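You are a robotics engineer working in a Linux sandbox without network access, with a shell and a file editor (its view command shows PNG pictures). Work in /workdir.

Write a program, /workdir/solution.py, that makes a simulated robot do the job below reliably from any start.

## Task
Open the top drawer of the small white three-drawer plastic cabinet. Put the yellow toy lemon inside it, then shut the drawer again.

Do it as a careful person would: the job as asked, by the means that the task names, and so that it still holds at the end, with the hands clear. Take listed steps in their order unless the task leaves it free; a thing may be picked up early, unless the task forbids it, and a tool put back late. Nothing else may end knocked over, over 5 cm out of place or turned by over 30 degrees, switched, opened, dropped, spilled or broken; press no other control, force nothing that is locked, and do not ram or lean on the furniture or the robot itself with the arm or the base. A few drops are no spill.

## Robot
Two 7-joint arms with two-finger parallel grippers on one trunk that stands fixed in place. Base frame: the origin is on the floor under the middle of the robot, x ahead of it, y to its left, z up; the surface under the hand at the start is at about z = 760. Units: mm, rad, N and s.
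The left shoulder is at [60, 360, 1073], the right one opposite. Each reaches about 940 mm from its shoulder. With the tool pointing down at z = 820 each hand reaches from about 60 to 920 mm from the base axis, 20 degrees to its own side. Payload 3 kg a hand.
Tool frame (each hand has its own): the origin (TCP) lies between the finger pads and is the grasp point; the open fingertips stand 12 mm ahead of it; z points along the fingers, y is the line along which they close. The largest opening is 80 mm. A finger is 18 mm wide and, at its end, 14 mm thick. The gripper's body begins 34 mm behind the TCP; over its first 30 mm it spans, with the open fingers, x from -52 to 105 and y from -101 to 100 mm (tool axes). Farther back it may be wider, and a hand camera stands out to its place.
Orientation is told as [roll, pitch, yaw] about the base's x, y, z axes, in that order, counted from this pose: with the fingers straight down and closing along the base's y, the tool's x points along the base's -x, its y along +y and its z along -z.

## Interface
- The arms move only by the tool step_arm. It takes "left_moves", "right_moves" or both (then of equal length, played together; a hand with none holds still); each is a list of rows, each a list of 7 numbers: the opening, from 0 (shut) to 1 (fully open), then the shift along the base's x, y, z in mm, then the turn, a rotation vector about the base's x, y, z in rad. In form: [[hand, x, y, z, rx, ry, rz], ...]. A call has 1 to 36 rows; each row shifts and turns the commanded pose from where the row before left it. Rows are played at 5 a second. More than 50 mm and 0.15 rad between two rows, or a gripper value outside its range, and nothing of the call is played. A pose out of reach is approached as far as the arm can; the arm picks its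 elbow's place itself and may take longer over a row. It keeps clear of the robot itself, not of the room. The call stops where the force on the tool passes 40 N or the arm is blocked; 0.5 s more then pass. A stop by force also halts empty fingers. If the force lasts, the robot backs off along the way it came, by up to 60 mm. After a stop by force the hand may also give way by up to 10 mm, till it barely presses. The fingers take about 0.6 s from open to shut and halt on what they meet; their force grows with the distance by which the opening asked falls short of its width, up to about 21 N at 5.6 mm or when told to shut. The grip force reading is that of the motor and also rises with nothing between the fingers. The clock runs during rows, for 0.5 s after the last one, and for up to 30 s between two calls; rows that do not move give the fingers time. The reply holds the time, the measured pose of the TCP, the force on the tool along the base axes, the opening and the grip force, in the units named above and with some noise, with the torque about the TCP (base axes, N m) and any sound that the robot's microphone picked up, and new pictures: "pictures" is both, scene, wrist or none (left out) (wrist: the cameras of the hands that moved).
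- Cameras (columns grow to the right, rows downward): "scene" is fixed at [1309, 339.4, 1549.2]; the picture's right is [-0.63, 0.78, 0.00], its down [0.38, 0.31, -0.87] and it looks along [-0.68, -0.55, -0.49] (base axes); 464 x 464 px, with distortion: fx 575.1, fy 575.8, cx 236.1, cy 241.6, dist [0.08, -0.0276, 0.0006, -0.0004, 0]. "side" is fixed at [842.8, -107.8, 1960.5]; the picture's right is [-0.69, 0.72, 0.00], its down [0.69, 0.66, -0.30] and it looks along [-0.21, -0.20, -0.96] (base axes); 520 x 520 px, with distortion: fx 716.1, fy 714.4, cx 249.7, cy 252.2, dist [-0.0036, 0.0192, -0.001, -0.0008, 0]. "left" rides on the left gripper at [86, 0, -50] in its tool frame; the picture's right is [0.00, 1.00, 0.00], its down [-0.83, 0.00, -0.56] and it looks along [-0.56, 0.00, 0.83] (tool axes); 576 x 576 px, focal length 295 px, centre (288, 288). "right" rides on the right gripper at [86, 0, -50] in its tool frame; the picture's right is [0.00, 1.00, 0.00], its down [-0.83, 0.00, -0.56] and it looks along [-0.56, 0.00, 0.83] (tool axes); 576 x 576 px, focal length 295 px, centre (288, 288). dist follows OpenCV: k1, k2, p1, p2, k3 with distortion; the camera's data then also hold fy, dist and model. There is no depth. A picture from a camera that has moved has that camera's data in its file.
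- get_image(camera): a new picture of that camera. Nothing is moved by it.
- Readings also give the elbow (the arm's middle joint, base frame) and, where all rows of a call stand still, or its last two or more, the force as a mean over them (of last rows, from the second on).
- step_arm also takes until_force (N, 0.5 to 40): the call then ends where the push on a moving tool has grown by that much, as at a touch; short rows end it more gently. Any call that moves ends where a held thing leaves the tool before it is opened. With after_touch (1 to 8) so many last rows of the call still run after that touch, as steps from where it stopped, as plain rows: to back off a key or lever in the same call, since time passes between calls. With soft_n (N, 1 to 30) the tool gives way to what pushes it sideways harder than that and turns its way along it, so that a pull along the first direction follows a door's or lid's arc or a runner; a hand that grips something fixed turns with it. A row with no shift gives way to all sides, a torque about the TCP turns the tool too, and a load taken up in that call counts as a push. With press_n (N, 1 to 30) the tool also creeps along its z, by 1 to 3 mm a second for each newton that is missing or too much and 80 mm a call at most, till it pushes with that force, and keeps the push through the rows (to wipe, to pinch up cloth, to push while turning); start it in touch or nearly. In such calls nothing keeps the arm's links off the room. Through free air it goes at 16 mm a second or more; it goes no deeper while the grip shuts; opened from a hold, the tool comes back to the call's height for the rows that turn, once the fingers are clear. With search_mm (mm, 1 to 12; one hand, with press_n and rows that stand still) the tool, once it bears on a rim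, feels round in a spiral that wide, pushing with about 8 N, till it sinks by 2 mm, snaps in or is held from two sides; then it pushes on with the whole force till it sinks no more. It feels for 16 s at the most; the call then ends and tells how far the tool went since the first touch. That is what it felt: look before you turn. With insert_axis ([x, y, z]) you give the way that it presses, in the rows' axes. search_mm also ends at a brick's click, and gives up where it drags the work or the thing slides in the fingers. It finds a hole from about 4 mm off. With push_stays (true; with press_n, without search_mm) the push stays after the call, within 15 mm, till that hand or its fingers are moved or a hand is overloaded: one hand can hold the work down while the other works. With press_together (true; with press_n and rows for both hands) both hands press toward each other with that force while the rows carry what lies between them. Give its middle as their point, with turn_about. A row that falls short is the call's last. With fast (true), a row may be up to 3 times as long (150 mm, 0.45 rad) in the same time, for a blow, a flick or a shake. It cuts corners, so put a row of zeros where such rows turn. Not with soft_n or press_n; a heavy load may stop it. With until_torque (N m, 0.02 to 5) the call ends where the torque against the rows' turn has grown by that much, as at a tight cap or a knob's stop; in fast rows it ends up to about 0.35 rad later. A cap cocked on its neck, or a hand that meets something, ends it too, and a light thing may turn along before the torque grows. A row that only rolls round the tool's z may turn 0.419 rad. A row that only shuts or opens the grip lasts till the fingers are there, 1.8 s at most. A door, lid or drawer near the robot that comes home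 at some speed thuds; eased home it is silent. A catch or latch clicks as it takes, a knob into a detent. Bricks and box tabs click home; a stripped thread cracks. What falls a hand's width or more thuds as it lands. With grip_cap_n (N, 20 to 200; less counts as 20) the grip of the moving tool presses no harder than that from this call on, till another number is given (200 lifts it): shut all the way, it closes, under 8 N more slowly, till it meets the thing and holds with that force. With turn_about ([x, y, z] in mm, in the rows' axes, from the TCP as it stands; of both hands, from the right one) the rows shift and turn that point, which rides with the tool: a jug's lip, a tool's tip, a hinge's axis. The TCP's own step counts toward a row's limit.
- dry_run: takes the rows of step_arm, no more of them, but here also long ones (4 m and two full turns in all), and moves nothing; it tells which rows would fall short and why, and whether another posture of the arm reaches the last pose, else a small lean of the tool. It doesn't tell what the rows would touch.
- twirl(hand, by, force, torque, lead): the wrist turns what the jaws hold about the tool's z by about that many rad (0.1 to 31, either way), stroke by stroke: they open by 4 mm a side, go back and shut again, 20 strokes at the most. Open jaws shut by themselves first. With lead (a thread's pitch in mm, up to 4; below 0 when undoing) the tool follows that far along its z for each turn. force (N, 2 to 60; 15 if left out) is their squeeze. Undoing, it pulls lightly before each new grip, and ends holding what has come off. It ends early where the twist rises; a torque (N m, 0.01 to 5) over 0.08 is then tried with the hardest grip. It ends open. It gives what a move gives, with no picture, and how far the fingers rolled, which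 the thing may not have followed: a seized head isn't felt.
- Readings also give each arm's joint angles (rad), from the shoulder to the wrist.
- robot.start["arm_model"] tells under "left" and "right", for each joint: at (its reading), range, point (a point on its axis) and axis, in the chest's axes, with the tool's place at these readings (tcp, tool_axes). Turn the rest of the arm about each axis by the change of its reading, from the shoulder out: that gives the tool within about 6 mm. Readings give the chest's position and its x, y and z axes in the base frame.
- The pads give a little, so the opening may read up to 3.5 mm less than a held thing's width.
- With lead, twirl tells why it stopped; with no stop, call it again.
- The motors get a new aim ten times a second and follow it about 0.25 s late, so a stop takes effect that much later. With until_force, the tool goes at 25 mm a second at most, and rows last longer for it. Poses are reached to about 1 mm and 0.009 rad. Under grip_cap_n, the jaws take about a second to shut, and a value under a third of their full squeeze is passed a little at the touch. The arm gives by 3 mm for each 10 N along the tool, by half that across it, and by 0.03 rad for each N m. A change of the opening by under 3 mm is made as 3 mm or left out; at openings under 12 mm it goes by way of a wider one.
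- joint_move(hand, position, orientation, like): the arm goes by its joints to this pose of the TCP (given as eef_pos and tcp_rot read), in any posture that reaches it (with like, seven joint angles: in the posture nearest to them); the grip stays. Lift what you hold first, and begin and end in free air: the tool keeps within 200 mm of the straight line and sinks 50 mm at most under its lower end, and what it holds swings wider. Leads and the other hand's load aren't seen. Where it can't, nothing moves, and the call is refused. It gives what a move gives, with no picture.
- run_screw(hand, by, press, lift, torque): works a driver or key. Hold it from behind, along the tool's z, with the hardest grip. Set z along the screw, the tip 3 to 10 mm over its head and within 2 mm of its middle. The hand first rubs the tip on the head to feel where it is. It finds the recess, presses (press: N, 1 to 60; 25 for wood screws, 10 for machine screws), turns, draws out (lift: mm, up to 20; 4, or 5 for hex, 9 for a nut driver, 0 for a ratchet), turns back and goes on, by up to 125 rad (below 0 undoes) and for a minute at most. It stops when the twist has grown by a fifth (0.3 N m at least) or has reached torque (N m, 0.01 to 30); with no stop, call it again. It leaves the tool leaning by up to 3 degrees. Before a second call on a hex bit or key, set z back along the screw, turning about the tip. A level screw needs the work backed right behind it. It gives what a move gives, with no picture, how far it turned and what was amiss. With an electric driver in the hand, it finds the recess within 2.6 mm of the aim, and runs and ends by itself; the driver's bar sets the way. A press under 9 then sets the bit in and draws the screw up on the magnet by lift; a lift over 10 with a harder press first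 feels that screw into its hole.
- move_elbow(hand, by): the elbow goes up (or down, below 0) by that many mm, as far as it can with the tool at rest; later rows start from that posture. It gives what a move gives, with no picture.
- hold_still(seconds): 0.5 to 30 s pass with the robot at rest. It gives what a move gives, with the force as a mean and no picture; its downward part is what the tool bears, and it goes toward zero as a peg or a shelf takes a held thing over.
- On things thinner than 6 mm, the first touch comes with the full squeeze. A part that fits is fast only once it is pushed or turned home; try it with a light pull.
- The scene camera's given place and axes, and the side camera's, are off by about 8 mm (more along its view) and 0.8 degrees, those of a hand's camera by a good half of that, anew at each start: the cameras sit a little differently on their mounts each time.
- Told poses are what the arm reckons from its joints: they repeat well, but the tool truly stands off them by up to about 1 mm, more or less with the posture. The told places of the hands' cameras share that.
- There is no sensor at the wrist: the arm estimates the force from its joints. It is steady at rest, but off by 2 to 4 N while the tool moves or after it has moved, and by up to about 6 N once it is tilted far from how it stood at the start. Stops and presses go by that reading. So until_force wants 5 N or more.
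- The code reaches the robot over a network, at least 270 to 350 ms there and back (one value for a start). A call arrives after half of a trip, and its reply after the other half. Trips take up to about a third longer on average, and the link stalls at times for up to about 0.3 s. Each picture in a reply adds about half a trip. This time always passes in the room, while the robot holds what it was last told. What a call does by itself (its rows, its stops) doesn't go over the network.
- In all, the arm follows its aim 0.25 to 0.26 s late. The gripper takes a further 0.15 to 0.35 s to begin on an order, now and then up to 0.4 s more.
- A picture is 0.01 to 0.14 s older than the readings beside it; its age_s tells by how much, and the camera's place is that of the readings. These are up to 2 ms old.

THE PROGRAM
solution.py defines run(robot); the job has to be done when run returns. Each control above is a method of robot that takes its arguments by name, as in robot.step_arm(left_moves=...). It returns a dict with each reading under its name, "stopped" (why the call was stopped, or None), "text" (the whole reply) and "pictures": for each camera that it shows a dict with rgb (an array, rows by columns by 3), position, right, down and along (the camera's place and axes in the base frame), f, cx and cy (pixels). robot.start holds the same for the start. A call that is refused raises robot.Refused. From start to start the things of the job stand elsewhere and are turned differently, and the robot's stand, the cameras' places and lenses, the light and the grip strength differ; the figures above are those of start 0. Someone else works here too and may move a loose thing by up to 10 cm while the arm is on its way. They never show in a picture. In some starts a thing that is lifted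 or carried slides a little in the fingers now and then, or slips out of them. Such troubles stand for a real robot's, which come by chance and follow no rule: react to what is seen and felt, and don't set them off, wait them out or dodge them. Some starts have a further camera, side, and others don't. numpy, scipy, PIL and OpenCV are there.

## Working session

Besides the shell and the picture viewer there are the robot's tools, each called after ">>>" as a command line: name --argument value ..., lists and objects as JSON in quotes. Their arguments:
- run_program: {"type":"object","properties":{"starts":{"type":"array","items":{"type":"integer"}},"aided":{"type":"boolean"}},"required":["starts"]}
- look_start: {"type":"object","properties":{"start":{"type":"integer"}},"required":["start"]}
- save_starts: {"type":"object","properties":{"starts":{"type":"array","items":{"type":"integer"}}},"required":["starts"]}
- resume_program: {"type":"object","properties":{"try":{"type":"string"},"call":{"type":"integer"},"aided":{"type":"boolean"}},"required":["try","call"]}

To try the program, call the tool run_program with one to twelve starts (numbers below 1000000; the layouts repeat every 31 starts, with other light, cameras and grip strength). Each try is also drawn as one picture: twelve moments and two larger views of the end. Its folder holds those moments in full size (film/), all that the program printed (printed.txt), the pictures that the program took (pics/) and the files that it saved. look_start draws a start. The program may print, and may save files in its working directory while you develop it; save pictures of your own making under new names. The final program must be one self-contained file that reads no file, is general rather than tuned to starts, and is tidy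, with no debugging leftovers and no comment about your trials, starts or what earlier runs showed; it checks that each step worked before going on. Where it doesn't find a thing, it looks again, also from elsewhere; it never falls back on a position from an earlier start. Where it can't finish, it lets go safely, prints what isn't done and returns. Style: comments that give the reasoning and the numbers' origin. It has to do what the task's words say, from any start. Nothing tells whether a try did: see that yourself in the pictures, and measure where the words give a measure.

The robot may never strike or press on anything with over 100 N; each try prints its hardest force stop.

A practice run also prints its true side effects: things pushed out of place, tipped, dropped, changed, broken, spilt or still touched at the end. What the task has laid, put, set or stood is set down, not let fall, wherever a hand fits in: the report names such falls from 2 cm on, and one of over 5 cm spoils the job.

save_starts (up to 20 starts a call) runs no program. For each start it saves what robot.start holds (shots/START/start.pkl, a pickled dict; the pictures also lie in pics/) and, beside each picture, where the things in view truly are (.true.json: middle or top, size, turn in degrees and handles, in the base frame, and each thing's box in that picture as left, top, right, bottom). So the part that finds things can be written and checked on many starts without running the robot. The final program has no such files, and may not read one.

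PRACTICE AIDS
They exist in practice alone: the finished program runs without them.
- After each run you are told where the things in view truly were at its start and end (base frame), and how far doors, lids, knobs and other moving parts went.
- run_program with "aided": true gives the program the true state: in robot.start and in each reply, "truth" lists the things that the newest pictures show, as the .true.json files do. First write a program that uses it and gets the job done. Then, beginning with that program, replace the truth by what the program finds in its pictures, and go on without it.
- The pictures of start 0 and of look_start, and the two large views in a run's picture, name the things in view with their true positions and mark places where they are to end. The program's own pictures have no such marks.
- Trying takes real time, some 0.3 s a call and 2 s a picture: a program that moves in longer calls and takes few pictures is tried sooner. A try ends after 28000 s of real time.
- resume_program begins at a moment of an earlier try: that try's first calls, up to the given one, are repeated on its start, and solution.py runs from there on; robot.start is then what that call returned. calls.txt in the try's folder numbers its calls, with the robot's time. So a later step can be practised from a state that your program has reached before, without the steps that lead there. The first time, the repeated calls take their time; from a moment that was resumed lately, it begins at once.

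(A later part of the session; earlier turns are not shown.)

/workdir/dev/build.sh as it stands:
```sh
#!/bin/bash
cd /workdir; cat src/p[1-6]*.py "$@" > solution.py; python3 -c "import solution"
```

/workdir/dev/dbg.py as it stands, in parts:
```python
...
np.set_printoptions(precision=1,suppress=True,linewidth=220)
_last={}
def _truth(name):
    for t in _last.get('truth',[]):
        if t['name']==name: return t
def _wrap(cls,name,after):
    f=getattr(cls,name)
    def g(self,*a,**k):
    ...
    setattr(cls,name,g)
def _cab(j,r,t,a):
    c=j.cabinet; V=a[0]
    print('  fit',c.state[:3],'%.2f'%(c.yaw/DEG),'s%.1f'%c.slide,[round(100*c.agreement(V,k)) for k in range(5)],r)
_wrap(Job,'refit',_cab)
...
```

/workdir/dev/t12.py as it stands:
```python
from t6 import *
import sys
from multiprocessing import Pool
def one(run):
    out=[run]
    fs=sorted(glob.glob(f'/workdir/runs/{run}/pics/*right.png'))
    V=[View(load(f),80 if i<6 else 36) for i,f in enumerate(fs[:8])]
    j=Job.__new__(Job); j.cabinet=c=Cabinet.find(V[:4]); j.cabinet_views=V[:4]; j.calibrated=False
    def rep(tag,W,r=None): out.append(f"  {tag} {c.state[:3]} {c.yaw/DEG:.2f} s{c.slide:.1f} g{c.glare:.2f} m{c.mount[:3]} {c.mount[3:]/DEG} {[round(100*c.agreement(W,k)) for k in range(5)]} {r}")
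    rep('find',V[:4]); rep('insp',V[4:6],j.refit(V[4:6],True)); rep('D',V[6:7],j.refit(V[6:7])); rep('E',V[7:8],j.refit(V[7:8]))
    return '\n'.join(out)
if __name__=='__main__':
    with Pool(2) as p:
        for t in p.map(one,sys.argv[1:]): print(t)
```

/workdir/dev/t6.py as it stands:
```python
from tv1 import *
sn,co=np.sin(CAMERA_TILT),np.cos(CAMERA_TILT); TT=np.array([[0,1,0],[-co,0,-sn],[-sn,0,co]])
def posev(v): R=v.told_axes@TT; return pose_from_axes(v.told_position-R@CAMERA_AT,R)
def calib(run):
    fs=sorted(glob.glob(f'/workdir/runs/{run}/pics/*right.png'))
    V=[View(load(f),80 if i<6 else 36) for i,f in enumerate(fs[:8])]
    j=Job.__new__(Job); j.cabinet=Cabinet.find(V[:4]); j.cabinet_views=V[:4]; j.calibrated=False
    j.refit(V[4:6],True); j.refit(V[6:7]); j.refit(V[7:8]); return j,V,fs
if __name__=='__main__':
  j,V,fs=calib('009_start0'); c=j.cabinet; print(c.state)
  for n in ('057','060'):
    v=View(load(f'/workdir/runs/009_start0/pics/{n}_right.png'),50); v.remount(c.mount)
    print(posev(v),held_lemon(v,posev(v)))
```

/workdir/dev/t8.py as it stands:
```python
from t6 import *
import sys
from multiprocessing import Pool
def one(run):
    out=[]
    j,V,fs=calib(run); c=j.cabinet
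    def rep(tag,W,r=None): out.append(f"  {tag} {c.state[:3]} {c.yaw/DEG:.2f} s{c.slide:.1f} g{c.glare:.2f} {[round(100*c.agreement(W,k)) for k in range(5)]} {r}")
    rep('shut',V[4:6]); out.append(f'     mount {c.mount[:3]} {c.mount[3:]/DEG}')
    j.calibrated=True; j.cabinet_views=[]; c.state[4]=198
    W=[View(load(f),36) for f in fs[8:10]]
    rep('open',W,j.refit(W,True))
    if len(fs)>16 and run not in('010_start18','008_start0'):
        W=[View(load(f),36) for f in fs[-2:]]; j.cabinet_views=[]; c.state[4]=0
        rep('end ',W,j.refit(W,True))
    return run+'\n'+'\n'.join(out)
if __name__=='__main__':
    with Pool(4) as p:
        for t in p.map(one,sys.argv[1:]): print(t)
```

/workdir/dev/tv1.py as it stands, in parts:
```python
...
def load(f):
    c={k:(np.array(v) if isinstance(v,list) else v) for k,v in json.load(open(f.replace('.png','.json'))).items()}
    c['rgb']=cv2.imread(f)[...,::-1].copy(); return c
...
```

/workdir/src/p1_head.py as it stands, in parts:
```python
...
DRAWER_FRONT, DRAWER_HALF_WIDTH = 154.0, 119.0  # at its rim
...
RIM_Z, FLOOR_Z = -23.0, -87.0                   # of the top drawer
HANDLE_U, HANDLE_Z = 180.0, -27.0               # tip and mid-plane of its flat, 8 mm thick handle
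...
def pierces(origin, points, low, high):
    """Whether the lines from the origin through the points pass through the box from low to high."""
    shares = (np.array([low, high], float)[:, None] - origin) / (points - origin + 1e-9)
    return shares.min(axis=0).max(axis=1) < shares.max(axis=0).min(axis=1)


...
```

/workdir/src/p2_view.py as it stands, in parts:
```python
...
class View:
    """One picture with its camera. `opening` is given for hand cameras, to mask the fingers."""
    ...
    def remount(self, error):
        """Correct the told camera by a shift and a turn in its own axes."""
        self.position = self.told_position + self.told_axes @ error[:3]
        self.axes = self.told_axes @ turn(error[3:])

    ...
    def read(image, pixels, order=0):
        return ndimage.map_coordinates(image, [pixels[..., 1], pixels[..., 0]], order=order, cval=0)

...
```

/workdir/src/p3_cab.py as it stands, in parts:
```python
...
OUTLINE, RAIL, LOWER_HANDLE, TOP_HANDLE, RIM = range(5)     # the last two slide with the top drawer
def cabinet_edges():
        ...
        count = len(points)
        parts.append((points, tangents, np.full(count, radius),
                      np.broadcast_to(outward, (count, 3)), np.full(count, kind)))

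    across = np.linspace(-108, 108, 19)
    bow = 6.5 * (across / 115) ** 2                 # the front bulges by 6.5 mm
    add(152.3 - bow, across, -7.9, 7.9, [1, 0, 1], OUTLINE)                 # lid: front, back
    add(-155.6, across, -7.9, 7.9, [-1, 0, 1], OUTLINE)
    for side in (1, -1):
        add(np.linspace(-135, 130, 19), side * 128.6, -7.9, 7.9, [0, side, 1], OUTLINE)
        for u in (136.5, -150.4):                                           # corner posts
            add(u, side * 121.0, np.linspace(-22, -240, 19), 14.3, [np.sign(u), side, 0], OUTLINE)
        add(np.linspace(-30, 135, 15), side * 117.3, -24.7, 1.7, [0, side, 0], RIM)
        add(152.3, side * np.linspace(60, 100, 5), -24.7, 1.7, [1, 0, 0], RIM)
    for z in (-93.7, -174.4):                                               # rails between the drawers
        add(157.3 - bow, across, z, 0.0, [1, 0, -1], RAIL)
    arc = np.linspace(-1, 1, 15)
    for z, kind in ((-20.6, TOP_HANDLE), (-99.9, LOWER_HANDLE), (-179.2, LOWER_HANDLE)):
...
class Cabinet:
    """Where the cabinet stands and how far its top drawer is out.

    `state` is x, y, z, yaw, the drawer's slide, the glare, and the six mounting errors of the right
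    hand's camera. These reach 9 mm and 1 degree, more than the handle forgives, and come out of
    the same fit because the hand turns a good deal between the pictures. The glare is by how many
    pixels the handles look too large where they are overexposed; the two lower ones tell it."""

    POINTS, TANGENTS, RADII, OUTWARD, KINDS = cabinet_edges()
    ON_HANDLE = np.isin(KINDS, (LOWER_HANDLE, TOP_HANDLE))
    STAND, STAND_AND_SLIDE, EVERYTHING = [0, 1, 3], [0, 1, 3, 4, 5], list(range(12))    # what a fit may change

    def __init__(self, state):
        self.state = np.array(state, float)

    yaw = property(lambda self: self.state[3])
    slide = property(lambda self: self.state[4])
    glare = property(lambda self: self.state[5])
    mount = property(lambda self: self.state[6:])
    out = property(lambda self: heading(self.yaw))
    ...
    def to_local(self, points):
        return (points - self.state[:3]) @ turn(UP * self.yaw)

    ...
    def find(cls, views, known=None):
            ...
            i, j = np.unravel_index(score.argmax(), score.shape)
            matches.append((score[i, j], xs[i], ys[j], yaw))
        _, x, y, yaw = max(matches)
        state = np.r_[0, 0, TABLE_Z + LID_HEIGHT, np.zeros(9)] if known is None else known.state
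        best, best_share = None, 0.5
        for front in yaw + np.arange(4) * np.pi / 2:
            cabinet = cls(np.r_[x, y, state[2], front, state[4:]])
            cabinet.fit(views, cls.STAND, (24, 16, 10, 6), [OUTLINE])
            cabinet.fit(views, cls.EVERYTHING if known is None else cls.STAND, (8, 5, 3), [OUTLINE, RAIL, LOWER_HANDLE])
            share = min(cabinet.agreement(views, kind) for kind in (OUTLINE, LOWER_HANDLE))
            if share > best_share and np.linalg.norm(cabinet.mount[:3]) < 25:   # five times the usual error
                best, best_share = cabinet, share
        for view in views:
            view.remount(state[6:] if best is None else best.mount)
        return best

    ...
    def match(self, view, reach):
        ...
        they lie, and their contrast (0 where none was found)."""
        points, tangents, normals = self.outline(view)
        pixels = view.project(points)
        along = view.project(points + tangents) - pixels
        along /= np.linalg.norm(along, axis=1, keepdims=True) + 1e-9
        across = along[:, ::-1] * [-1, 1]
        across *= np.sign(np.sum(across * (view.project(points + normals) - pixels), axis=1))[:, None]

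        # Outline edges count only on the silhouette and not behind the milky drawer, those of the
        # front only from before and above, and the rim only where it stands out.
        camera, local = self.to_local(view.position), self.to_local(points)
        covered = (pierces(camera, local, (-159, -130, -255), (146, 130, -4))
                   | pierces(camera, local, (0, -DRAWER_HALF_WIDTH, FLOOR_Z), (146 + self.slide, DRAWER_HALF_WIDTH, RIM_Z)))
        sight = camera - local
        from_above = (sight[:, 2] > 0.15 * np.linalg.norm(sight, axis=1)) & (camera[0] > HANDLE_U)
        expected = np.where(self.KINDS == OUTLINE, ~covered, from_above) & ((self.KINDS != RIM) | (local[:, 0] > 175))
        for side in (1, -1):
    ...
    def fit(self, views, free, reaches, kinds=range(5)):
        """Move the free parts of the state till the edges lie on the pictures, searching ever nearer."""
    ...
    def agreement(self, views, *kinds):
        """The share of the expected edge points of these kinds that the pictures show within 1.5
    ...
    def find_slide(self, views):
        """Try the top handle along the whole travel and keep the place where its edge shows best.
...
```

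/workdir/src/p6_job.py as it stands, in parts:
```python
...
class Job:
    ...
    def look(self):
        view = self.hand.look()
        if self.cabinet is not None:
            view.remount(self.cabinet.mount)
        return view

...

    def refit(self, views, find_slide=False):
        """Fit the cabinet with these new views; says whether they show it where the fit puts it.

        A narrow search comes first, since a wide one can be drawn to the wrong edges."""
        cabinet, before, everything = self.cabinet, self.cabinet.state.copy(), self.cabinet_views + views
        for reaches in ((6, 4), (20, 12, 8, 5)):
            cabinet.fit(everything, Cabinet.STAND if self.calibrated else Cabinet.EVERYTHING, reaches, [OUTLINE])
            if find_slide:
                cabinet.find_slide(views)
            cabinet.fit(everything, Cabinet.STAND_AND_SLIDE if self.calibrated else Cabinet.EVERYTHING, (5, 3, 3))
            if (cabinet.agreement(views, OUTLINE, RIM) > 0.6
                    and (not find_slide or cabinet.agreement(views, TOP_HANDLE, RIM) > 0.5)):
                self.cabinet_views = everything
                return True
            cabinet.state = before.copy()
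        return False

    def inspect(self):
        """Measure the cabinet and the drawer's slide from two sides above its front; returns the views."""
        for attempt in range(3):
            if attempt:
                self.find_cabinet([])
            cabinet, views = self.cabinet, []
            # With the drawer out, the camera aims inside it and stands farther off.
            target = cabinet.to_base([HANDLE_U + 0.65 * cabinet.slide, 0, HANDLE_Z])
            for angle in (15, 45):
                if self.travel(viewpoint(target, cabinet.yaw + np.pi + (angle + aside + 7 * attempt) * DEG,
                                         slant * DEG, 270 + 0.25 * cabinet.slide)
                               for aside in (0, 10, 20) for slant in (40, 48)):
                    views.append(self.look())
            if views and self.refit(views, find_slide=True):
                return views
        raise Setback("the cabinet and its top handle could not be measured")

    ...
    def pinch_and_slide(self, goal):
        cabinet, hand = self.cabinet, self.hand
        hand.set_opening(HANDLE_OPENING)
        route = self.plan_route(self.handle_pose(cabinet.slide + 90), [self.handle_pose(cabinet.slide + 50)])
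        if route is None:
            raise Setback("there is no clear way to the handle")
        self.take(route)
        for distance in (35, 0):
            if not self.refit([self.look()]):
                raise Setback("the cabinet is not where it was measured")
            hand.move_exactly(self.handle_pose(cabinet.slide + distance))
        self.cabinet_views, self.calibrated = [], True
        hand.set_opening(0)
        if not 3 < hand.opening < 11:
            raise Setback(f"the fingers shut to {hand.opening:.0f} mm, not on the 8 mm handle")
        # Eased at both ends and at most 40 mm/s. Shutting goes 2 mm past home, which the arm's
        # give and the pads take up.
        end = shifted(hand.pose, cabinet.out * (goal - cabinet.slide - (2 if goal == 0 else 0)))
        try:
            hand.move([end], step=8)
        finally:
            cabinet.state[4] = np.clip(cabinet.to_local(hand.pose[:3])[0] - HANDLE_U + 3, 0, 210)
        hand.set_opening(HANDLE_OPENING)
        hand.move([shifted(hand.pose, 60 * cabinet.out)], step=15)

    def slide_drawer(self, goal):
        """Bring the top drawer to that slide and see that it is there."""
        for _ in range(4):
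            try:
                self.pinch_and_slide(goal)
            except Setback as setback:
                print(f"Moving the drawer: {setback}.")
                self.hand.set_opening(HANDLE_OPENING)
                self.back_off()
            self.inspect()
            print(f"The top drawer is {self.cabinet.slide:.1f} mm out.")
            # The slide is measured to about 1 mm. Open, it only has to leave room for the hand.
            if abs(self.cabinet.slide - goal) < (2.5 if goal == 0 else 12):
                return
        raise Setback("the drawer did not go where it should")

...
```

```bash
cd /workdir && python3 - <<'E'
p='src/p3_cab.py'; s=open(p).read()
s=s.replace('''    STAND, STAND_AND_SLIDE, EVERYTHING = [0, 1, 3], [0, 1, 3, 4, 5], list(range(12))    # what a fit may change
''','''    # What a fit may change. From above, the height can hardly be told from the camera's mount.
    STAND, STAND_AND_SLIDE = [0, 1, 3], [0, 1, 3, 4, 5]
    ALL_BUT_HEIGHT, EVERYTHING = [0, 1, *range(3, 12)], list(range(12))
''')
s=s.replace("cabinet.fit(views, cls.EVERYTHING if known is None else cls.STAND, (8, 5, 3), [OUTLINE, RAIL, LOWER_HANDLE])",
"cabinet.fit(views, cls.STAND if known else cls.ALL_BUT_HEIGHT, (8, 5, 3), [OUTLINE, RAIL, LOWER_HANDLE])")
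open(p,'w').write(s)
p='src/p6_job.py'; s=open(p).read()
old=s[s.index("    def refit("):s.index("    def inspect(")]
new='''    def refit(self, views, from_above):
        """Fit the cabinet with these new views; says whether they show it where the fit puts it.

        Views from above show the slide, level ones the height. A wide search can be drawn to the
        wrong edges and a narrow one can miss the right ones, so the better of both is kept."""
        free = (Cabinet.STAND_AND_SLIDE if self.calibrated
                else Cabinet.ALL_BUT_HEIGHT if from_above else Cabinet.EVERYTHING)
        everything, best, best_share = self.cabinet_views + views, None, 0.6
        for reaches in ((6, 4), (20, 12, 8, 5)):
            cabinet = Cabinet(self.cabinet.state)
            cabinet.fit(everything, free, reaches, [OUTLINE])
            if from_above:
                cabinet.find_slide(views)
            cabinet.fit(everything, free, (5, 3, 3))
            share = cabinet.agreement(views, OUTLINE, RAIL, RIM)
            if share > best_share and (not from_above or cabinet.agreement(views, TOP_HANDLE, RIM) > 0.5):
                best, best_share = cabinet, share
        if best is not None:
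            self.cabinet.state, self.cabinet_views = best.state, everything
            self.cabinet.state[4] = max(0.0, best.slide)
        for view in everything:
            view.remount(self.cabinet.mount)
        return best is not None

'''
s=s.replace(old,new)
s=s.replace("self.refit(views, find_slide=True)","self.refit(views, from_above=True)").replace("self.refit([self.look()])","self.refit([self.look()], from_above=False)")
open(p,'w').write(s)
for f in ('dev/t12.py','dev/t6.py'):
    s=open(f).read().replace("refit(V[6:7])","refit(V[6:7],False)").replace("refit(V[7:8])","refit(V[7:8],False)"); open(f,'w').write(s)
E
cd dev && time python3 t12.py 009_start0 010_start4 010_start29 010_start18; cat ../runs/010_start29/printed.txt | grep fit
```

```text
009_start0
  find [1052.49 -387.61 1050.  ] 131.98 s-0.0 g0.90 m[-11.25   3.61   1.57] [-0.26  0.1  -0.41] [99, 100, 98, 100, 0] None
  insp [1052.24 -387.19 1050.  ] 131.98 s0.0 g0.80 m[-12.38   3.01   1.62] [-0.3   0.21 -0.47] [91, 100, 65, 73, 0] True
  D [1052.06 -385.4  1049.53] 131.91 s0.0 g0.77 m[-10.62   2.31   1.29] [-0.28  0.19 -0.48] [95, 100, 68, 0, 0] True
  E [1052.04 -385.42 1049.57] 131.89 s0.0 g0.75 m[-10.57   2.35   1.27] [-0.28  0.18 -0.49] [100, 100, 38, 0, 0] True
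010_start4
  find [1052.32 -289.39 1050.  ] 132.33 s0.0 g0.59 m[-0.74  1.93 -0.27] [ 0.   -0.04 -0.08] [97, 100, 100, 100, 0] None
  insp [1052.19 -289.36 1050.  ] 132.15 s0.0 g0.56 m[-1.75  1.95 -0.33] [ 0.01  0.06 -0.06] [92, 100, 83, 80, 0] True
  D [1051.48 -285.99 1047.91] 131.99 s0.0 g0.44 m[ 2.39 -0.19 -0.35] [ 0.06 -0.07 -0.07] [91, 100, 67, 0, 0] True
  E [1051.56 -285.96 1047.9 ] 131.94 s0.0 g0.43 m[ 2.41 -0.33 -0.13] [ 0.04 -0.07 -0.05] [100, 100, 58, 0, 0] True
010_start29
  find [1054.31 -333.75 1050.  ] 131.88 s-0.0 g1.03 m[ 0.54 -1.36  1.48] [-0.06 -0.6   0.07] [100, 100, 100, 100, 0] None
  insp [1053.78 -335.52 1050.  ] 131.93 s0.0 g0.94 m[-2.38 -2.48  2.16] [-0.16 -0.49  0.07] [93, 99, 73, 80, 0] True
  D [1053.9  -335.38 1051.1 ] 131.96 s0.0 g0.94 m[-2.5  -1.57  1.79] [-0.17 -0.46  0.06] [95, 100, 63, 0, 0] True
  E [1054.01 -335.28 1051.08] 131.96 s0.0 g0.95 m[-2.63 -1.67  1.87] [-0.18 -0.43  0.07] [100, 100, 46, 0, 0] True
010_start18
  find [1052.09 -335.44 1050.  ] 132.11 s0.0 g1.15 m[ 2.11  4.78 -4.61] [-0.38 -0.08 -0.11] [83, 82, 100, 98, 0] None
  insp [1052.4  -335.83 1050.  ] 132.00 s0.0 g1.12 m[ 2.96  4.65 -4.4 ] [-0.41 -0.16 -0.06] [92, 97, 80, 90, 0] True
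  D [1052.46 -335.25 1050.32] 131.99 s0.0 g1.13 m[ 3.24  4.9  -4.69] [-0.4  -0.13 -0.07] [95, 100, 45, 0, 0] True
  E [1052.54 -335.18 1050.4 ] 131.99 s0.0 g1.14 m[ 3.06  4.96 -4.72] [-0.41 -0.1  -0.06] [100, 100, 29, 0, 0] True
  fit [1053.9 -335.2 1053.1] 131.91 s0.0 [92, 100, 72, 73, 0] True
  fit [1053.9 -335.2 1051.2] 131.90 s0.0 [95, 100, 72, 0, 0] True
  fit [1053.9 -335.2 1051.2] 131.92 s0.0 [100, 100, 73, 0, 0] True
  fit [1054.  -335.5 1051.2] 131.79 s196.5 [91, 88, 100, 70, 100] True
  fit [1054.2 -335.4 1051.2] 131.80 s196.7 [92, 78, 80, 73, 100] True
  fit [1054.1 -335.3 1051.2] 131.81 s196.6 [85, 47, 63, 0, 0] True
  fit [1054.1 -335.3 1051.2] 131.81 s196.6 [76, 0, 20, 0, 0] True
  fit [1054.3 -335.7 1051.2] 131.97 s0.5 [92, 99, 63, 90, 0] True
real	0m19.134s
user	0m36.809s
sys	0m0.233s
```

```bash
cd /workdir && python3 - <<'E'
p='src/p3_cab.py'; s=open(p).read()
old=s[s.index("        # Outline edges count only"):s.index("        for side in (1, -1):\n            expected &=")]
new='''        # Outline edges count only on the silhouette, those of the front only from before and above,
        # none through the milky drawer, and its rim only where that stands out of the cabinet.
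        camera, local = self.to_local(view.position), self.to_local(points)
        on_body = pierces(camera, local, (-159, -130, -255), (146, 130, -4))
        on_drawer = pierces(camera, local, (146, -DRAWER_HALF_WIDTH, FLOOR_Z),
                            (146 + self.slide, DRAWER_HALF_WIDTH, RIM_Z))
        sight = camera - local
        from_above = (sight[:, 2] > 0.15 * np.linalg.norm(sight, axis=1)) & (camera[0] > HANDLE_U)
        expected = np.where(self.KINDS == OUTLINE, ~on_body, from_above)
        expected &= np.where(self.KINDS >= TOP_HANDLE, (self.KINDS != RIM) | (local[:, 0] > 175), ~on_drawer)
'''
s=s.replace(old,new)
open(p,'w').write(s)
s=open('dev/t8.py').read()
s=s.replace("        W=[View(load(f),36) for f in fs[-2:]]","""        j.cabinet_views=[]
        W=[View(load(f),63) for f in fs[-6:-4]]; rep('in  ',W,j.refit(W,True))
        for f in fs[-4:-2]:
            W=[View(load(f),36)]; rep('lev ',W,j.refit(W,False))
        W=[View(load(f),36) for f in fs[-2:]]""").replace("'010_start18','008_start0'","'010_start18','008_start0','009_start0'")
open('dev/t8.py','w').write(s)
E
cd dev && time python3 t8.py 009_start0 010_start4 010_start29 010_start18
```

```text
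009_start0
  shut [1052.04 -385.42 1049.57] 131.89 s0.0 g0.75 [91, 99, 72, 67, 0] None
     mount [-10.57   2.35   1.27] [-0.28  0.18 -0.49]
  open [1051.76 -384.71 1049.57] 131.74 s195.1 g-0.45 [89, 0, 0, 83, 100] True
010_start4
  shut [1051.56 -285.96 1047.9 ] 131.94 s0.0 g0.43 [91, 100, 87, 87, 0] None
     mount [ 2.41 -0.33 -0.13] [ 0.04 -0.07 -0.05]
  open [1051.05 -285.37 1047.9 ] 131.68 s194.6 g-0.31 [86, 0, 0, 83, 100] True
  in   [1051.26 -285.8  1047.9 ] 131.67 s195.2 g-0.42 [84, 0, 0, 83, 100] True
  lev  [1051.06 -285.59 1047.9 ] 131.66 s194.7 g2.01 [88, 100, 100, 0, 0] True
  lev  [1050.99 -285.52 1047.9 ] 131.66 s194.7 g1.98 [86, 0, 0, 0, 0] True
  end  [1050.32 -284.75 1047.9 ] 131.94 s0.0 g-0.90 [90, 100, 82, 100, 0] True
010_start29
  shut [1054.01 -335.28 1051.08] 131.96 s0.0 g0.95 [92, 99, 68, 77, 0] None
     mount [-2.63 -1.67  1.87] [-0.18 -0.43  0.07]
  open [1053.76 -335.21 1051.08] 131.82 s195.9 g-0.20 [91, 0, 0, 73, 100] True
  in   [1054.04 -335.16 1051.08] 131.84 s196.1 g-0.26 [92, 0, 0, 83, 100] True
  lev  [1053.73 -334.8  1051.08] 131.84 s195.4 g0.12 [81, 93, 33, 0, 0] True
  lev  [1053.74 -334.8  1051.08] 131.84 s195.4 g0.12 [76, 0, 0, 0, 0] True
  end  [1054.24 -335.83 1051.08] 132.05 s0.0 g0.18 [93, 96, 90, 100, 0] True
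010_start18
  shut [1052.54 -335.18 1050.4 ] 131.99 s0.0 g1.14 [93, 97, 75, 87, 0] None
     mount [ 3.06  4.96 -4.72] [-0.41 -0.1  -0.06]
  open [1051.9 -334.8 1050.4] 131.76 s193.2 g2.26 [91, 0, 0, 67, 100] True
real	0m25.079s
user	0m49.069s
sys	0m0.288s
```

```bash
cd /workdir && python3 - <<'E'
p='src/p6_job.py'; s=open(p).read()
s=s.replace("Shutting goes 2 mm past home","Shutting goes 3 mm past home").replace("(2 if goal == 0 else 0)","(3 if goal == 0 else 0)")
open(p,'w').write(s)
s=open('dev/dbg.py').read()
s=s.replace("_last={}","_last={}\n_log=None\ndef _p(*a,**k):\n    global _log\n    if _log is None: _log=open('dbg.txt','w')\n    print(*a,**k,file=_log,flush=True)")
head,tail=s.split("def _truth")
tail=tail.replace("print(","_p(")
s=head+"def _truth"+tail
s=s.replace("'s%.1f'%c.slide,","'s%.1f g%.1f'%(c.slide,c.glare),").replace("def _cab(j,r,t,a):","def _cab(j,r,t,a):")
open('dev/dbg.py','w').write(s)
E
dev/build.sh dev/dbg.py && tail -32 solution.py | head -14
```

```text
# ======== development hooks
import time as _t
np.set_printoptions(precision=1,suppress=True,linewidth=220)
_last={}
_log=None
def _p(*a,**k):
    global _log
    if _log is None: _log=open('dbg.txt','w')
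    print(*a,**k,file=_log,flush=True)
def _truth(name):
    for t in _last.get('truth',[]):
        if t['name']==name: return t
def _wrap(cls,name,after):
    f=getattr(cls,name)
```

>>> run_program --starts '[18,8,9]'

```text
start 18: the program ran to its end; ended at 206 s after 72 calls; force stops 0; side effects: none; picture: runs/011_start18/film.png
truly, at the start (base frame, mm): top plastic drawer middle [1052.0, -334.0, 976.0], slid to 0.0 (shut 0.0, open 210.0); toy lemon middle [502.0, -196.0, 785.0], turned -97.0 degrees; top plastic drawer inside top [1020.0, -298.0, 963.0], turned -138.0 degrees; side depth camera middle [441.0, -487.0, 1262.0], turned to 27.0 degrees (shut 0.0, open 55.0); camera pan head middle [423.0, -502.0, 1215.0], turned to -0.0 degrees (shut 0.0, open 35.0); side camera plug middle [466.0, -512.0, 1231.0], turned -90.0 degrees; pan lock knob middle [430.0, -523.0, 1212.0], turned to 0.0 degrees (shut 0.0, open 90.0); side camera cable middle [406.0, -578.0, 922.0]; memory stick middle [339.0, -429.0, 839.0], turned -90.0 degrees; toy eggplant middle [572.0, -47.0, 776.0], turned -81.0 degrees; small screwdriver middle [736.0, -3.0, 767.0], turned -43.0 degrees
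truly, at the end (base frame, mm): top plastic drawer middle [1052.0, -334.0, 976.0], slid to 0.3 (shut 0.0, open 210.0); toy lemon middle [952.0, -323.0, 988.0], turned -137.0 degrees; top plastic drawer inside top [1020.0, -298.0, 963.0], turned -138.0 degrees; side depth camera middle [441.0, -487.0, 1262.0], turned to 27.0 degrees (shut 0.0, open 55.0); camera pan head middle [423.0, -502.0, 1215.0], turned to -0.0 degrees (shut 0.0, open 35.0); side camera plug middle [466.0, -512.0, 1231.0], turned -90.0 degrees; pan lock knob middle [430.0, -523.0, 1212.0], turned to 0.0 degrees (shut 0.0, open 90.0)
truly, parts that move: top plastic drawer slides from 0 (shut) to 210 (open) mm: 0 at the start, 0 to 198.1 on the way, 0.3 at the end; side depth camera turns from 0 (shut) to 55 (open) degrees: 27 at the start, 27 to 27 on the way, 27 at the end; camera pan head turns from 0 (shut) to 35 (open) degrees: -0 at the start, -0 to -0 on the way, -0 at the end; pan lock knob turns from 0 (shut) to 90 (open) degrees: 0 at the start, 0 to 0 on the way, 0 at the end; middle plastic drawer slides from 0 (shut) to 210 (open) mm: 0 at the start, 0 to 0 on the way, 0 at the end; bottom plastic drawer slides from 0 (shut) to 210 (open) mm: 0 at the start, 0 to 0 on the way, 0 at the end; recorder power switch turns from -11 (shut) to 11 (open) degrees: -11 at the start, -11 to -11 on the way, -11 at the end
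The top drawer is 196.5 mm out.
The lemon lies in the drawer.
The top drawer is 1.9 mm out.
Done: the lemon is in the top drawer and the drawer is shut.

start 8: the program ran to its end; ended at 191 s after 67 calls; force stops 0; side effects: none; picture: runs/011_start8/film.png
truly, at the start (base frame, mm): top plastic drawer middle [1052.0, -334.0, 976.0], slid to 0.0 (shut 0.0, open 210.0); toy lemon middle [494.0, -52.0, 785.0], turned -159.0 degrees; side depth camera middle [441.0, -487.0, 1262.0], turned to 27.0 degrees (shut 0.0, open 55.0); camera pan head middle [423.0, -502.0, 1215.0], turned to -0.0 degrees (shut 0.0, open 35.0); side camera plug middle [466.0, -512.0, 1231.0], turned -90.0 degrees; pan lock knob middle [430.0, -523.0, 1212.0], turned to 0.0 degrees (shut 0.0, open 90.0); memory stick middle [339.0, -429.0, 839.0], turned -90.0 degrees; side camera cable middle [406.0, -578.0, 922.0]; recorder cable plug middle [334.0, -489.0, 839.0], turned -90.0 degrees; recorder power switch middle [279.0, -429.0, 824.0], turned to -11.0 degrees (shut -11.0, open 11.0); toy eggplant middle [572.0, -47.0, 776.0], turned -81.0 degrees
truly, at the end (base frame, mm): top plastic drawer middle [1051.0, -333.0, 976.0], slid to 0.0 (shut 0.0, open 210.0); toy lemon middle [953.0, -322.0, 988.0], turned -141.0 degrees; top plastic drawer inside top [1019.0, -297.0, 963.0], turned -138.0 degrees; side depth camera middle [441.0, -487.0, 1262.0], turned to 27.0 degrees (shut 0.0, open 55.0); camera pan head middle [423.0, -502.0, 1215.0], turned to -0.0 degrees (shut 0.0, open 35.0); side camera plug middle [466.0, -512.0, 1231.0], turned -90.0 degrees; pan lock knob middle [430.0, -523.0, 1212.0], turned to 0.0 degrees (shut 0.0, open 90.0)
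truly, parts that move: top plastic drawer slides from 0 (shut) to 210 (open) mm: 0 at the start, 0 to 197.1 on the way, 0 at the end; side depth camera turns from 0 (shut) to 55 (open) degrees: 27 at the start, 27 to 27 on the way, 27 at the end; camera pan head turns from 0 (shut) to 35 (open) degrees: -0 at the start, -0 to -0 on the way, -0 at the end; pan lock knob turns from 0 (shut) to 90 (open) degrees: 0 at the start, 0 to 0 on the way, 0 at the end; recorder power switch turns from -11 (shut) to 11 (open) degrees: -11 at the start, -11 to -11 on the way, -11 at the end; middle plastic drawer slides from 0 (shut) to 210 (open) mm: 0 at the start, 0 to 0 on the way, 0 at the end; bottom plastic drawer slides from 0 (shut) to 210 (open) mm: 0 at the start, 0 to 0 on the way, 0 at the end
The top drawer is 195.0 mm out.
The lemon lies in the drawer.
The top drawer is 0.0 mm out.
Done: the lemon is in the top drawer and the drawer is shut.

start 9: the program ran to its end; ended at 198 s after 70 calls; force stops 0; side effects: none; picture: runs/011_start9/film.png
truly, at the start (base frame, mm): top plastic drawer middle [1052.0, -334.0, 976.0], slid to 0.0 (shut 0.0, open 210.0); toy lemon middle [646.0, -318.0, 785.0], turned 81.0 degrees; top plastic drawer inside top [1020.0, -298.0, 963.0], turned -138.0 degrees; tilt lock knob middle [413.0, -485.0, 1233.0], turned to 0.0 degrees (shut 0.0, open 90.0); camera pan head middle [423.0, -502.0, 1215.0], turned to -0.0 degrees (shut 0.0, open 35.0); side depth camera middle [441.0, -487.0, 1262.0], turned to 27.0 degrees (shut 0.0, open 55.0); pan lock knob middle [430.0, -523.0, 1212.0], turned to 0.0 degrees (shut 0.0, open 90.0); side camera plug middle [466.0, -512.0, 1231.0], turned -90.0 degrees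; memory stick middle [339.0, -429.0, 839.0], turned -90.0 degrees; side camera cable middle [407.0, -578.0, 922.0]; recorder power switch middle [279.0, -429.0, 824.0], turned to -11.0 degrees (shut -11.0, open 11.0); recorder cable plug middle [334.0, -489.0, 839.0], turned -90.0 degrees; camera recorder middle [305.0, -495.0, 791.0], turned -90.0 degrees; record button middle [279.0, -555.0, 823.0], slid to -0.0 (shut 0.0, open 2.0)
truly, at the end (base frame, mm): top plastic drawer middle [1050.0, -332.0, 976.0], slid to 0.9 (shut 0.0, open 210.0); toy lemon middle [951.0, -323.0, 988.0], turned 43.0 degrees; top plastic drawer inside top [1018.0, -297.0, 963.0], turned -138.0 degrees; tilt lock knob middle [413.0, -485.0, 1233.0], turned to 0.0 degrees (shut 0.0, open 90.0); side depth camera middle [441.0, -487.0, 1262.0], turned to 27.0 degrees (shut 0.0, open 55.0); camera pan head middle [423.0, -502.0, 1215.0], turned to -0.0 degrees (shut 0.0, open 35.0); side camera plug middle [466.0, -512.0, 1231.0], turned -90.0 degrees; pan lock knob middle [430.0, -523.0, 1212.0], turned to 0.0 degrees (shut 0.0, open 90.0)
truly, parts that move: top plastic drawer slides from 0 (shut) to 210 (open) mm: 0 at the start, 0 to 195 on the way, 0.9 at the end; tilt lock knob turns from 0 (shut) to 90 (open) degrees: 0 at the start, 0 to 0 on the way, 0 at the end; camera pan head turns from 0 (shut) to 35 (open) degrees: -0 at the start, -0 to -0 on the way, -0 at the end; side depth camera turns from 0 (shut) to 55 (open) degrees: 27 at the start, 27 to 27 on the way, 27 at the end; pan lock knob turns from 0 (shut) to 90 (open) degrees: 0 at the start, 0 to 0 on the way, 0 at the end; recorder power switch turns from -11 (shut) to 11 (open) degrees: -11 at the start, -11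 to -11 on the way, -11 at the end; record button slides from 0 (shut) to 2 (open) mm: -0 at the start, -0 to -0 on the way, -0 at the end; middle plastic drawer slides from 0 (shut) to 210 (open) mm: 0 at the start, 0 to 0.3 on the way, 0.3 at the end
The top drawer is 193.1 mm out.
The lemon lies in the drawer.
The top drawer is 0.3 mm out.
Done: the lemon is in the top drawer and the drawer is shut.
```

```bash
cd /workdir && for s in 18 8 9; do echo == $s; cat runs/011_start$s/dbg.txt; done
```

```text
== 18
  t15 posture [ 92. -23. -49. 187. -38. 112.  70.] err [-6.  0.  5.  0.  1. -1. -1.]
 L 500.9,-196.5,786,82; L 501.2,-197.2,786,83; L -; L -;  survey [1052.  -335.6 1050. ] pole [[ 430. -500.]] lemon [ 501.2 -197.2  785.5] 3.4s
  fit [1052.3 -336.4 1050. ] 132.00 s0.0 g1.1 [93, 97, 78, 90, 0] True
  t33 grip 36.0 36.6 [ 830.3 -196.7 1207.1] [ 2.2 -0.3  0.6]
  fit [1052.3 -335.3 1050.4] 131.96 s0.0 g1.1 [97, 100, 38, 0, 0] True
  fit [1052.3 -335.2 1050.5] 131.97 s0.0 g1.1 [100, 100, 29, 0, 0] True
  t55 grip 0 6.4 [ 934.  -203.7 1023.8] [ 5.2 -2.3  1.7]
  t67 grip 36.0 35.4 [ 801.   -56.  1023.4] [ 6.2 -3.5  1.3]
  fit [1052.1 -334.9 1050.5] 131.85 s196.5 g2.2 [92, 0, 0, 63, 100] True
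  t86 grip 72.0 71.5 [ 739.9 -100.1 1257.6] [ 1.7 -0.1  0.3]
 L 501.7,-196.0,786,83; L 501.6,-195.9,786,82;  grasp [ 501.6 -195.9  788.5] [ 0.   0.  81.6] 1 14 0.7s
 L 501.5,-196.2,786,83; L 501.8,-196.1,786,84;  t110 grip 0 49.9 [ 501.2 -195.9  788.1] [0.1 0.2 3.2]
  held [-1.5  0.2  3.7]
  place [273.5  66.  -87. ] [401.8   0.   13.7] gap 4.8 2 124 2.3s
  held [-2.5  0.2  4.4]
  t134 grip 63.0 62.8 [ 819.8 -175.9  997. ] [0.8 0.2 1.6]
  fit [1052.2 -335.1 1050.5] 131.86 s196.5 g-0.1 [91, 0, 0, 60, 100] True
 L 819.9,-177.6,989,46;  t151 grip 36.0 35.9 [ 739.9 -100.1 1256.9] [ 1.4 -0.1 -0.3]
  t154 posture [ 15.  36.  33. 125. -33. 119.  57.] err [ 1.  0. -1. -0.  0.  1. -0.]
  fit [1052.5 -335.3 1050.5] 131.84 s196.8 g2.6 [88, 100, 93, 0, 0] True
  fit [1052.4 -335.2 1050.5] 131.86 s196.7 g2.2 [82, 0, 40, 0, 0] True
  t173 grip 0 6.4 [ 802.9  -56.2 1023.9] [ 5.1 -2.1  0.7]
  t186 grip 36.0 36.6 [ 936.2 -205.5 1024.1] [ 5.2 -0.4  1.7]
  fit [1052.2 -334.9 1050.5] 132.02 s1.9 g1.1 [92, 93, 77, 77, 0] True
== 8
 L 494.7,-49.0,786,23; L 495.4,-49.6,786,19; L -; L -;  survey [1055.2 -332.9 1050. ] pole [[ 435. -495.]] lemon [495.4 -49.6 785.5] 3.4s
  fit [1054.5 -334.3 1050. ] 131.90 s0.0 g0.8 [91, 100, 67, 60, 0] True
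  t30 grip 36.0 36.5 [ 833.2 -193.8 1207.1] [-2.4 -1.  -0.1]
  fit [1054.6 -334.9 1049.8] 131.93 s0.0 g0.8 [97, 100, 67, 0, 0] True
  fit [1054.6 -334.8 1049.8] 131.93 s0.0 g0.8 [100, 100, 36, 0, 0] True
  t47 grip 0 6.4 [ 936.4 -203.4 1023.9] [-1.3 -1.   2.4]
  t60 grip 36.0 36.3 [ 804.1  -55.1 1022.8] [-1.7 -0.5  1.8]
  fit [1053.3 -333.8 1049.8] 131.75 s195.0 g-0.7 [95, 0, 0, 83, 100] True
  t78 grip 72.0 72.4 [ 742.5  -99.4 1256.9] [-0.2 -0.5 -2.1]
 L 494.7,-51.2,786,21; L 494.5,-51.4,786,24;  grasp [494.5 -51.4 788.5] [-0.  -0.  24.1] 1 15 0.7s
 L 494.2,-52.2,786,21; L 494.2,-52.0,786,20;  t102 grip 0 50.2 [494.3 -52.1 788.9] [-0.2  0.2 -1. ]
  held [-1.3  0.   4.1]
  place [272.  66. -87.] [401.7   0.   13.6] gap 4.4 3 129 2.2s
  held [-2.   0.3  4.7]
  t126 grip 63.0 63.1 [ 822.  -175.8  996.8] [ 0.6  1.5 -0.4]
  fit [1053.1 -333.3 1049.8] 131.78 s194.7 g-0.7 [95, 0, 0, 83, 100] True
 L 824.7,-177.2,988,32;  t143 grip 36.0 36.1 [ 743.1  -99.3 1255.9] [-1.3 -0.2 -0.8]
  fit [1052.9 -333.2 1049.8] 131.79 s193.8 g0.2 [83, 71, 47, 0, 0] True
  fit [1053.  -333.3 1049.8] 131.78 s193.9 g0.2 [84, 0, 0, 0, 0] True
  t159 grip 0 6.6 [ 806.   -56.4 1023.5] [-0.4  1.   2.9]
  t171 grip 36.0 35.4 [ 937.5 -203.3 1022.1] [-0.6 -0.9 -0.3]
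  fit [1053.4 -334.1 1049.8] 131.76 s0.0 g-0.8 [99, 100, 82, 100, 0] True
== 9
  t16 posture [ 90. -22. -47. 187. -37. 113.  70.] err [-5.  0.  5.  1.  1. -1. -0.]
 L 646.7,-317.8,786,82; L 646.3,-317.8,786,80; L 646.0,-317.1,786,82; L 646.4,-318.0,786,79;  survey [1053.5 -335.  1050. ] pole [[ 435. -500.]] lemon [ 646.4 -318.   785.5] 3.1s
  fit [1053.4 -335.9 1050. ] 132.10 s0.0 g0.8 [93, 99, 80, 90, 0] True
  t32 grip 36.0 36.3 [ 831.9 -196.2 1207.3] [ 0.9  0.3 -1.3]
  fit [1053.2 -335.1 1049.3] 132.07 s0.0 g0.9 [97, 100, 70, 0, 0] True
  fit [1053.3 -335.  1049.3] 132.05 s0.0 g0.9 [100, 100, 42, 0, 0] True
  t56 grip 0 6.6 [ 934.6 -202.8 1022.5] [-1.2  0.  -1.7]
  t68 grip 36.0 35.4 [ 802.5  -55.3 1021.9] [ 0.2 -0.9 -4.2]
  fit [1051.1 -333.6 1049.3] 131.83 s193.1 g-0.2 [91, 0, 0, 90, 96] True
  t86 grip 72.0 71.5 [ 740.3 -100.5 1256.1] [ 0.2  0.4 -1.3]
 L 645.2,-317.9,786,80; L 645.8,-318.6,786,79;  grasp [ 645.8 -318.6  788.5] [ 0.   0.  78.8] 1 16 0.7s
 L 646.1,-319.0,786,80; L 645.9,-318.5,786,80;  t111 grip 0 49.7 [ 645.6 -318.4  788.5] [1.  0.7 0.1]
  held [-1.5 -0.4  4.9]
  place [270.1  66.  -87. ] [401.8   0.   13.5] gap 3.6 2 120 2.3s
  held [-2.9 -0.8  5.6]
  t133 grip 63.0 62.7 [ 820.2 -177.4  996.2] [-0.1  0.   0.1]
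  fit [1051.7 -334.2 1049.3] 131.77 s193.8 g-0.1 [90, 0, 0, 90, 100] True
 L 823.5,-179.5,988,27;  t150 grip 36.0 35.9 [ 740.9  -99.9 1255.6] [ 0.5 -0.7 -0.8]
  fit [1051.6 -334.  1049.3] 131.76 s193.4 g2.0 [88, 100, 100, 0, 0] True
  fit [1051.4 -333.8 1049.3] 131.77 s193.0 g0.4 [81, 0, 0, 0, 0] True
  t166 grip 0 6.6 [ 804.8  -58.3 1022.9] [ 0.5 -0.4 -2.3]
  t178 grip 36.0 35.4 [ 935.7 -204.9 1022.7] [ 1.2  1.4 -3.6]
  fit [1051.8 -334.2 1049.3] 131.96 s0.3 g-0.2 [92, 97, 92, 100, 0] True
```

View /workdir/runs/011_start9/film.png

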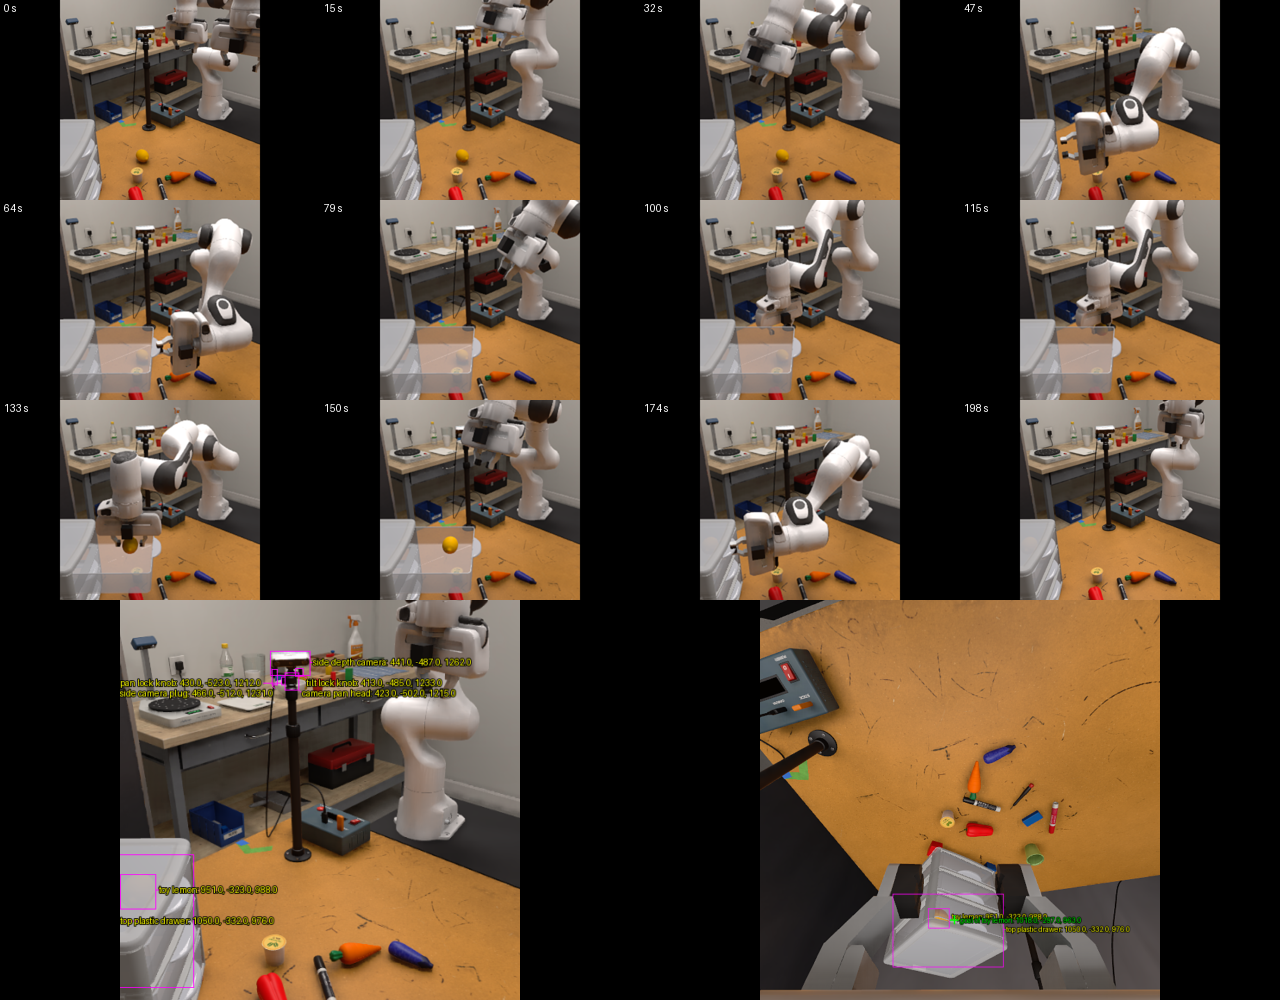

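```bash
cd /workdir && sed -i 's/< (2.5 if goal == 0 else 12)/< (3 if goal == 0 else 12)/; s/The slide is measured to about 1 mm/The slide is measured to 2 mm/' src/p6_job.py && dev/build.sh dev/dbg.py && cat > dev/lay.py <<'E'
import json,glob
for s in range(31):
    seen={}
    for f in glob.glob(f'/workdir/shots/{s}/**/*.true.json',recursive=True):
        d=json.load(open(f)); d=d if isinstance(d,list) else d.get('things',d)
        for t in d: seen[t['name']]=t
    l=seen.get('toy lemon'); print(s,l and (l.get('middle'),l.get('turn')),end=' | ')
E
python3 dev/lay.py; ls shots/3 shots/3/pics
```

```text
0 (None, None) | 1 (None, None) | 2 (None, None) | 3 (None, None) | 4 (None, None) | 5 (None, None) | 6 (None, None) | 7 (None, None) | 8 (None, None) | 9 (None, None) | 10 (None, None) | 11 (None, None) | 12 (None, None) | 13 (None, None) | 14 (None, None) | 15 (None, None) | 16 (None, None) | 17 (None, None) | 18 (None, None) | 19 (None, None) | 20 (None, None) | 21 (None, None) | 22 (None, None) | 23 (None, None) | 24 (None, None) | 25 (None, None) | 26 (None, None) | 27 (None, None) | 28 (None, None) | 29 (None, None) | 30 (None, None) | shots/3:
pics
start.pkl

shots/3/pics:
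000_left.json
000_left.png
000_left.true.json
000_right.json
000_right.png
000_right.true.json
000_scene.json
000_scene.png
000_scene.true.json
000_side.json
000_side.png
000_side.true.json
```

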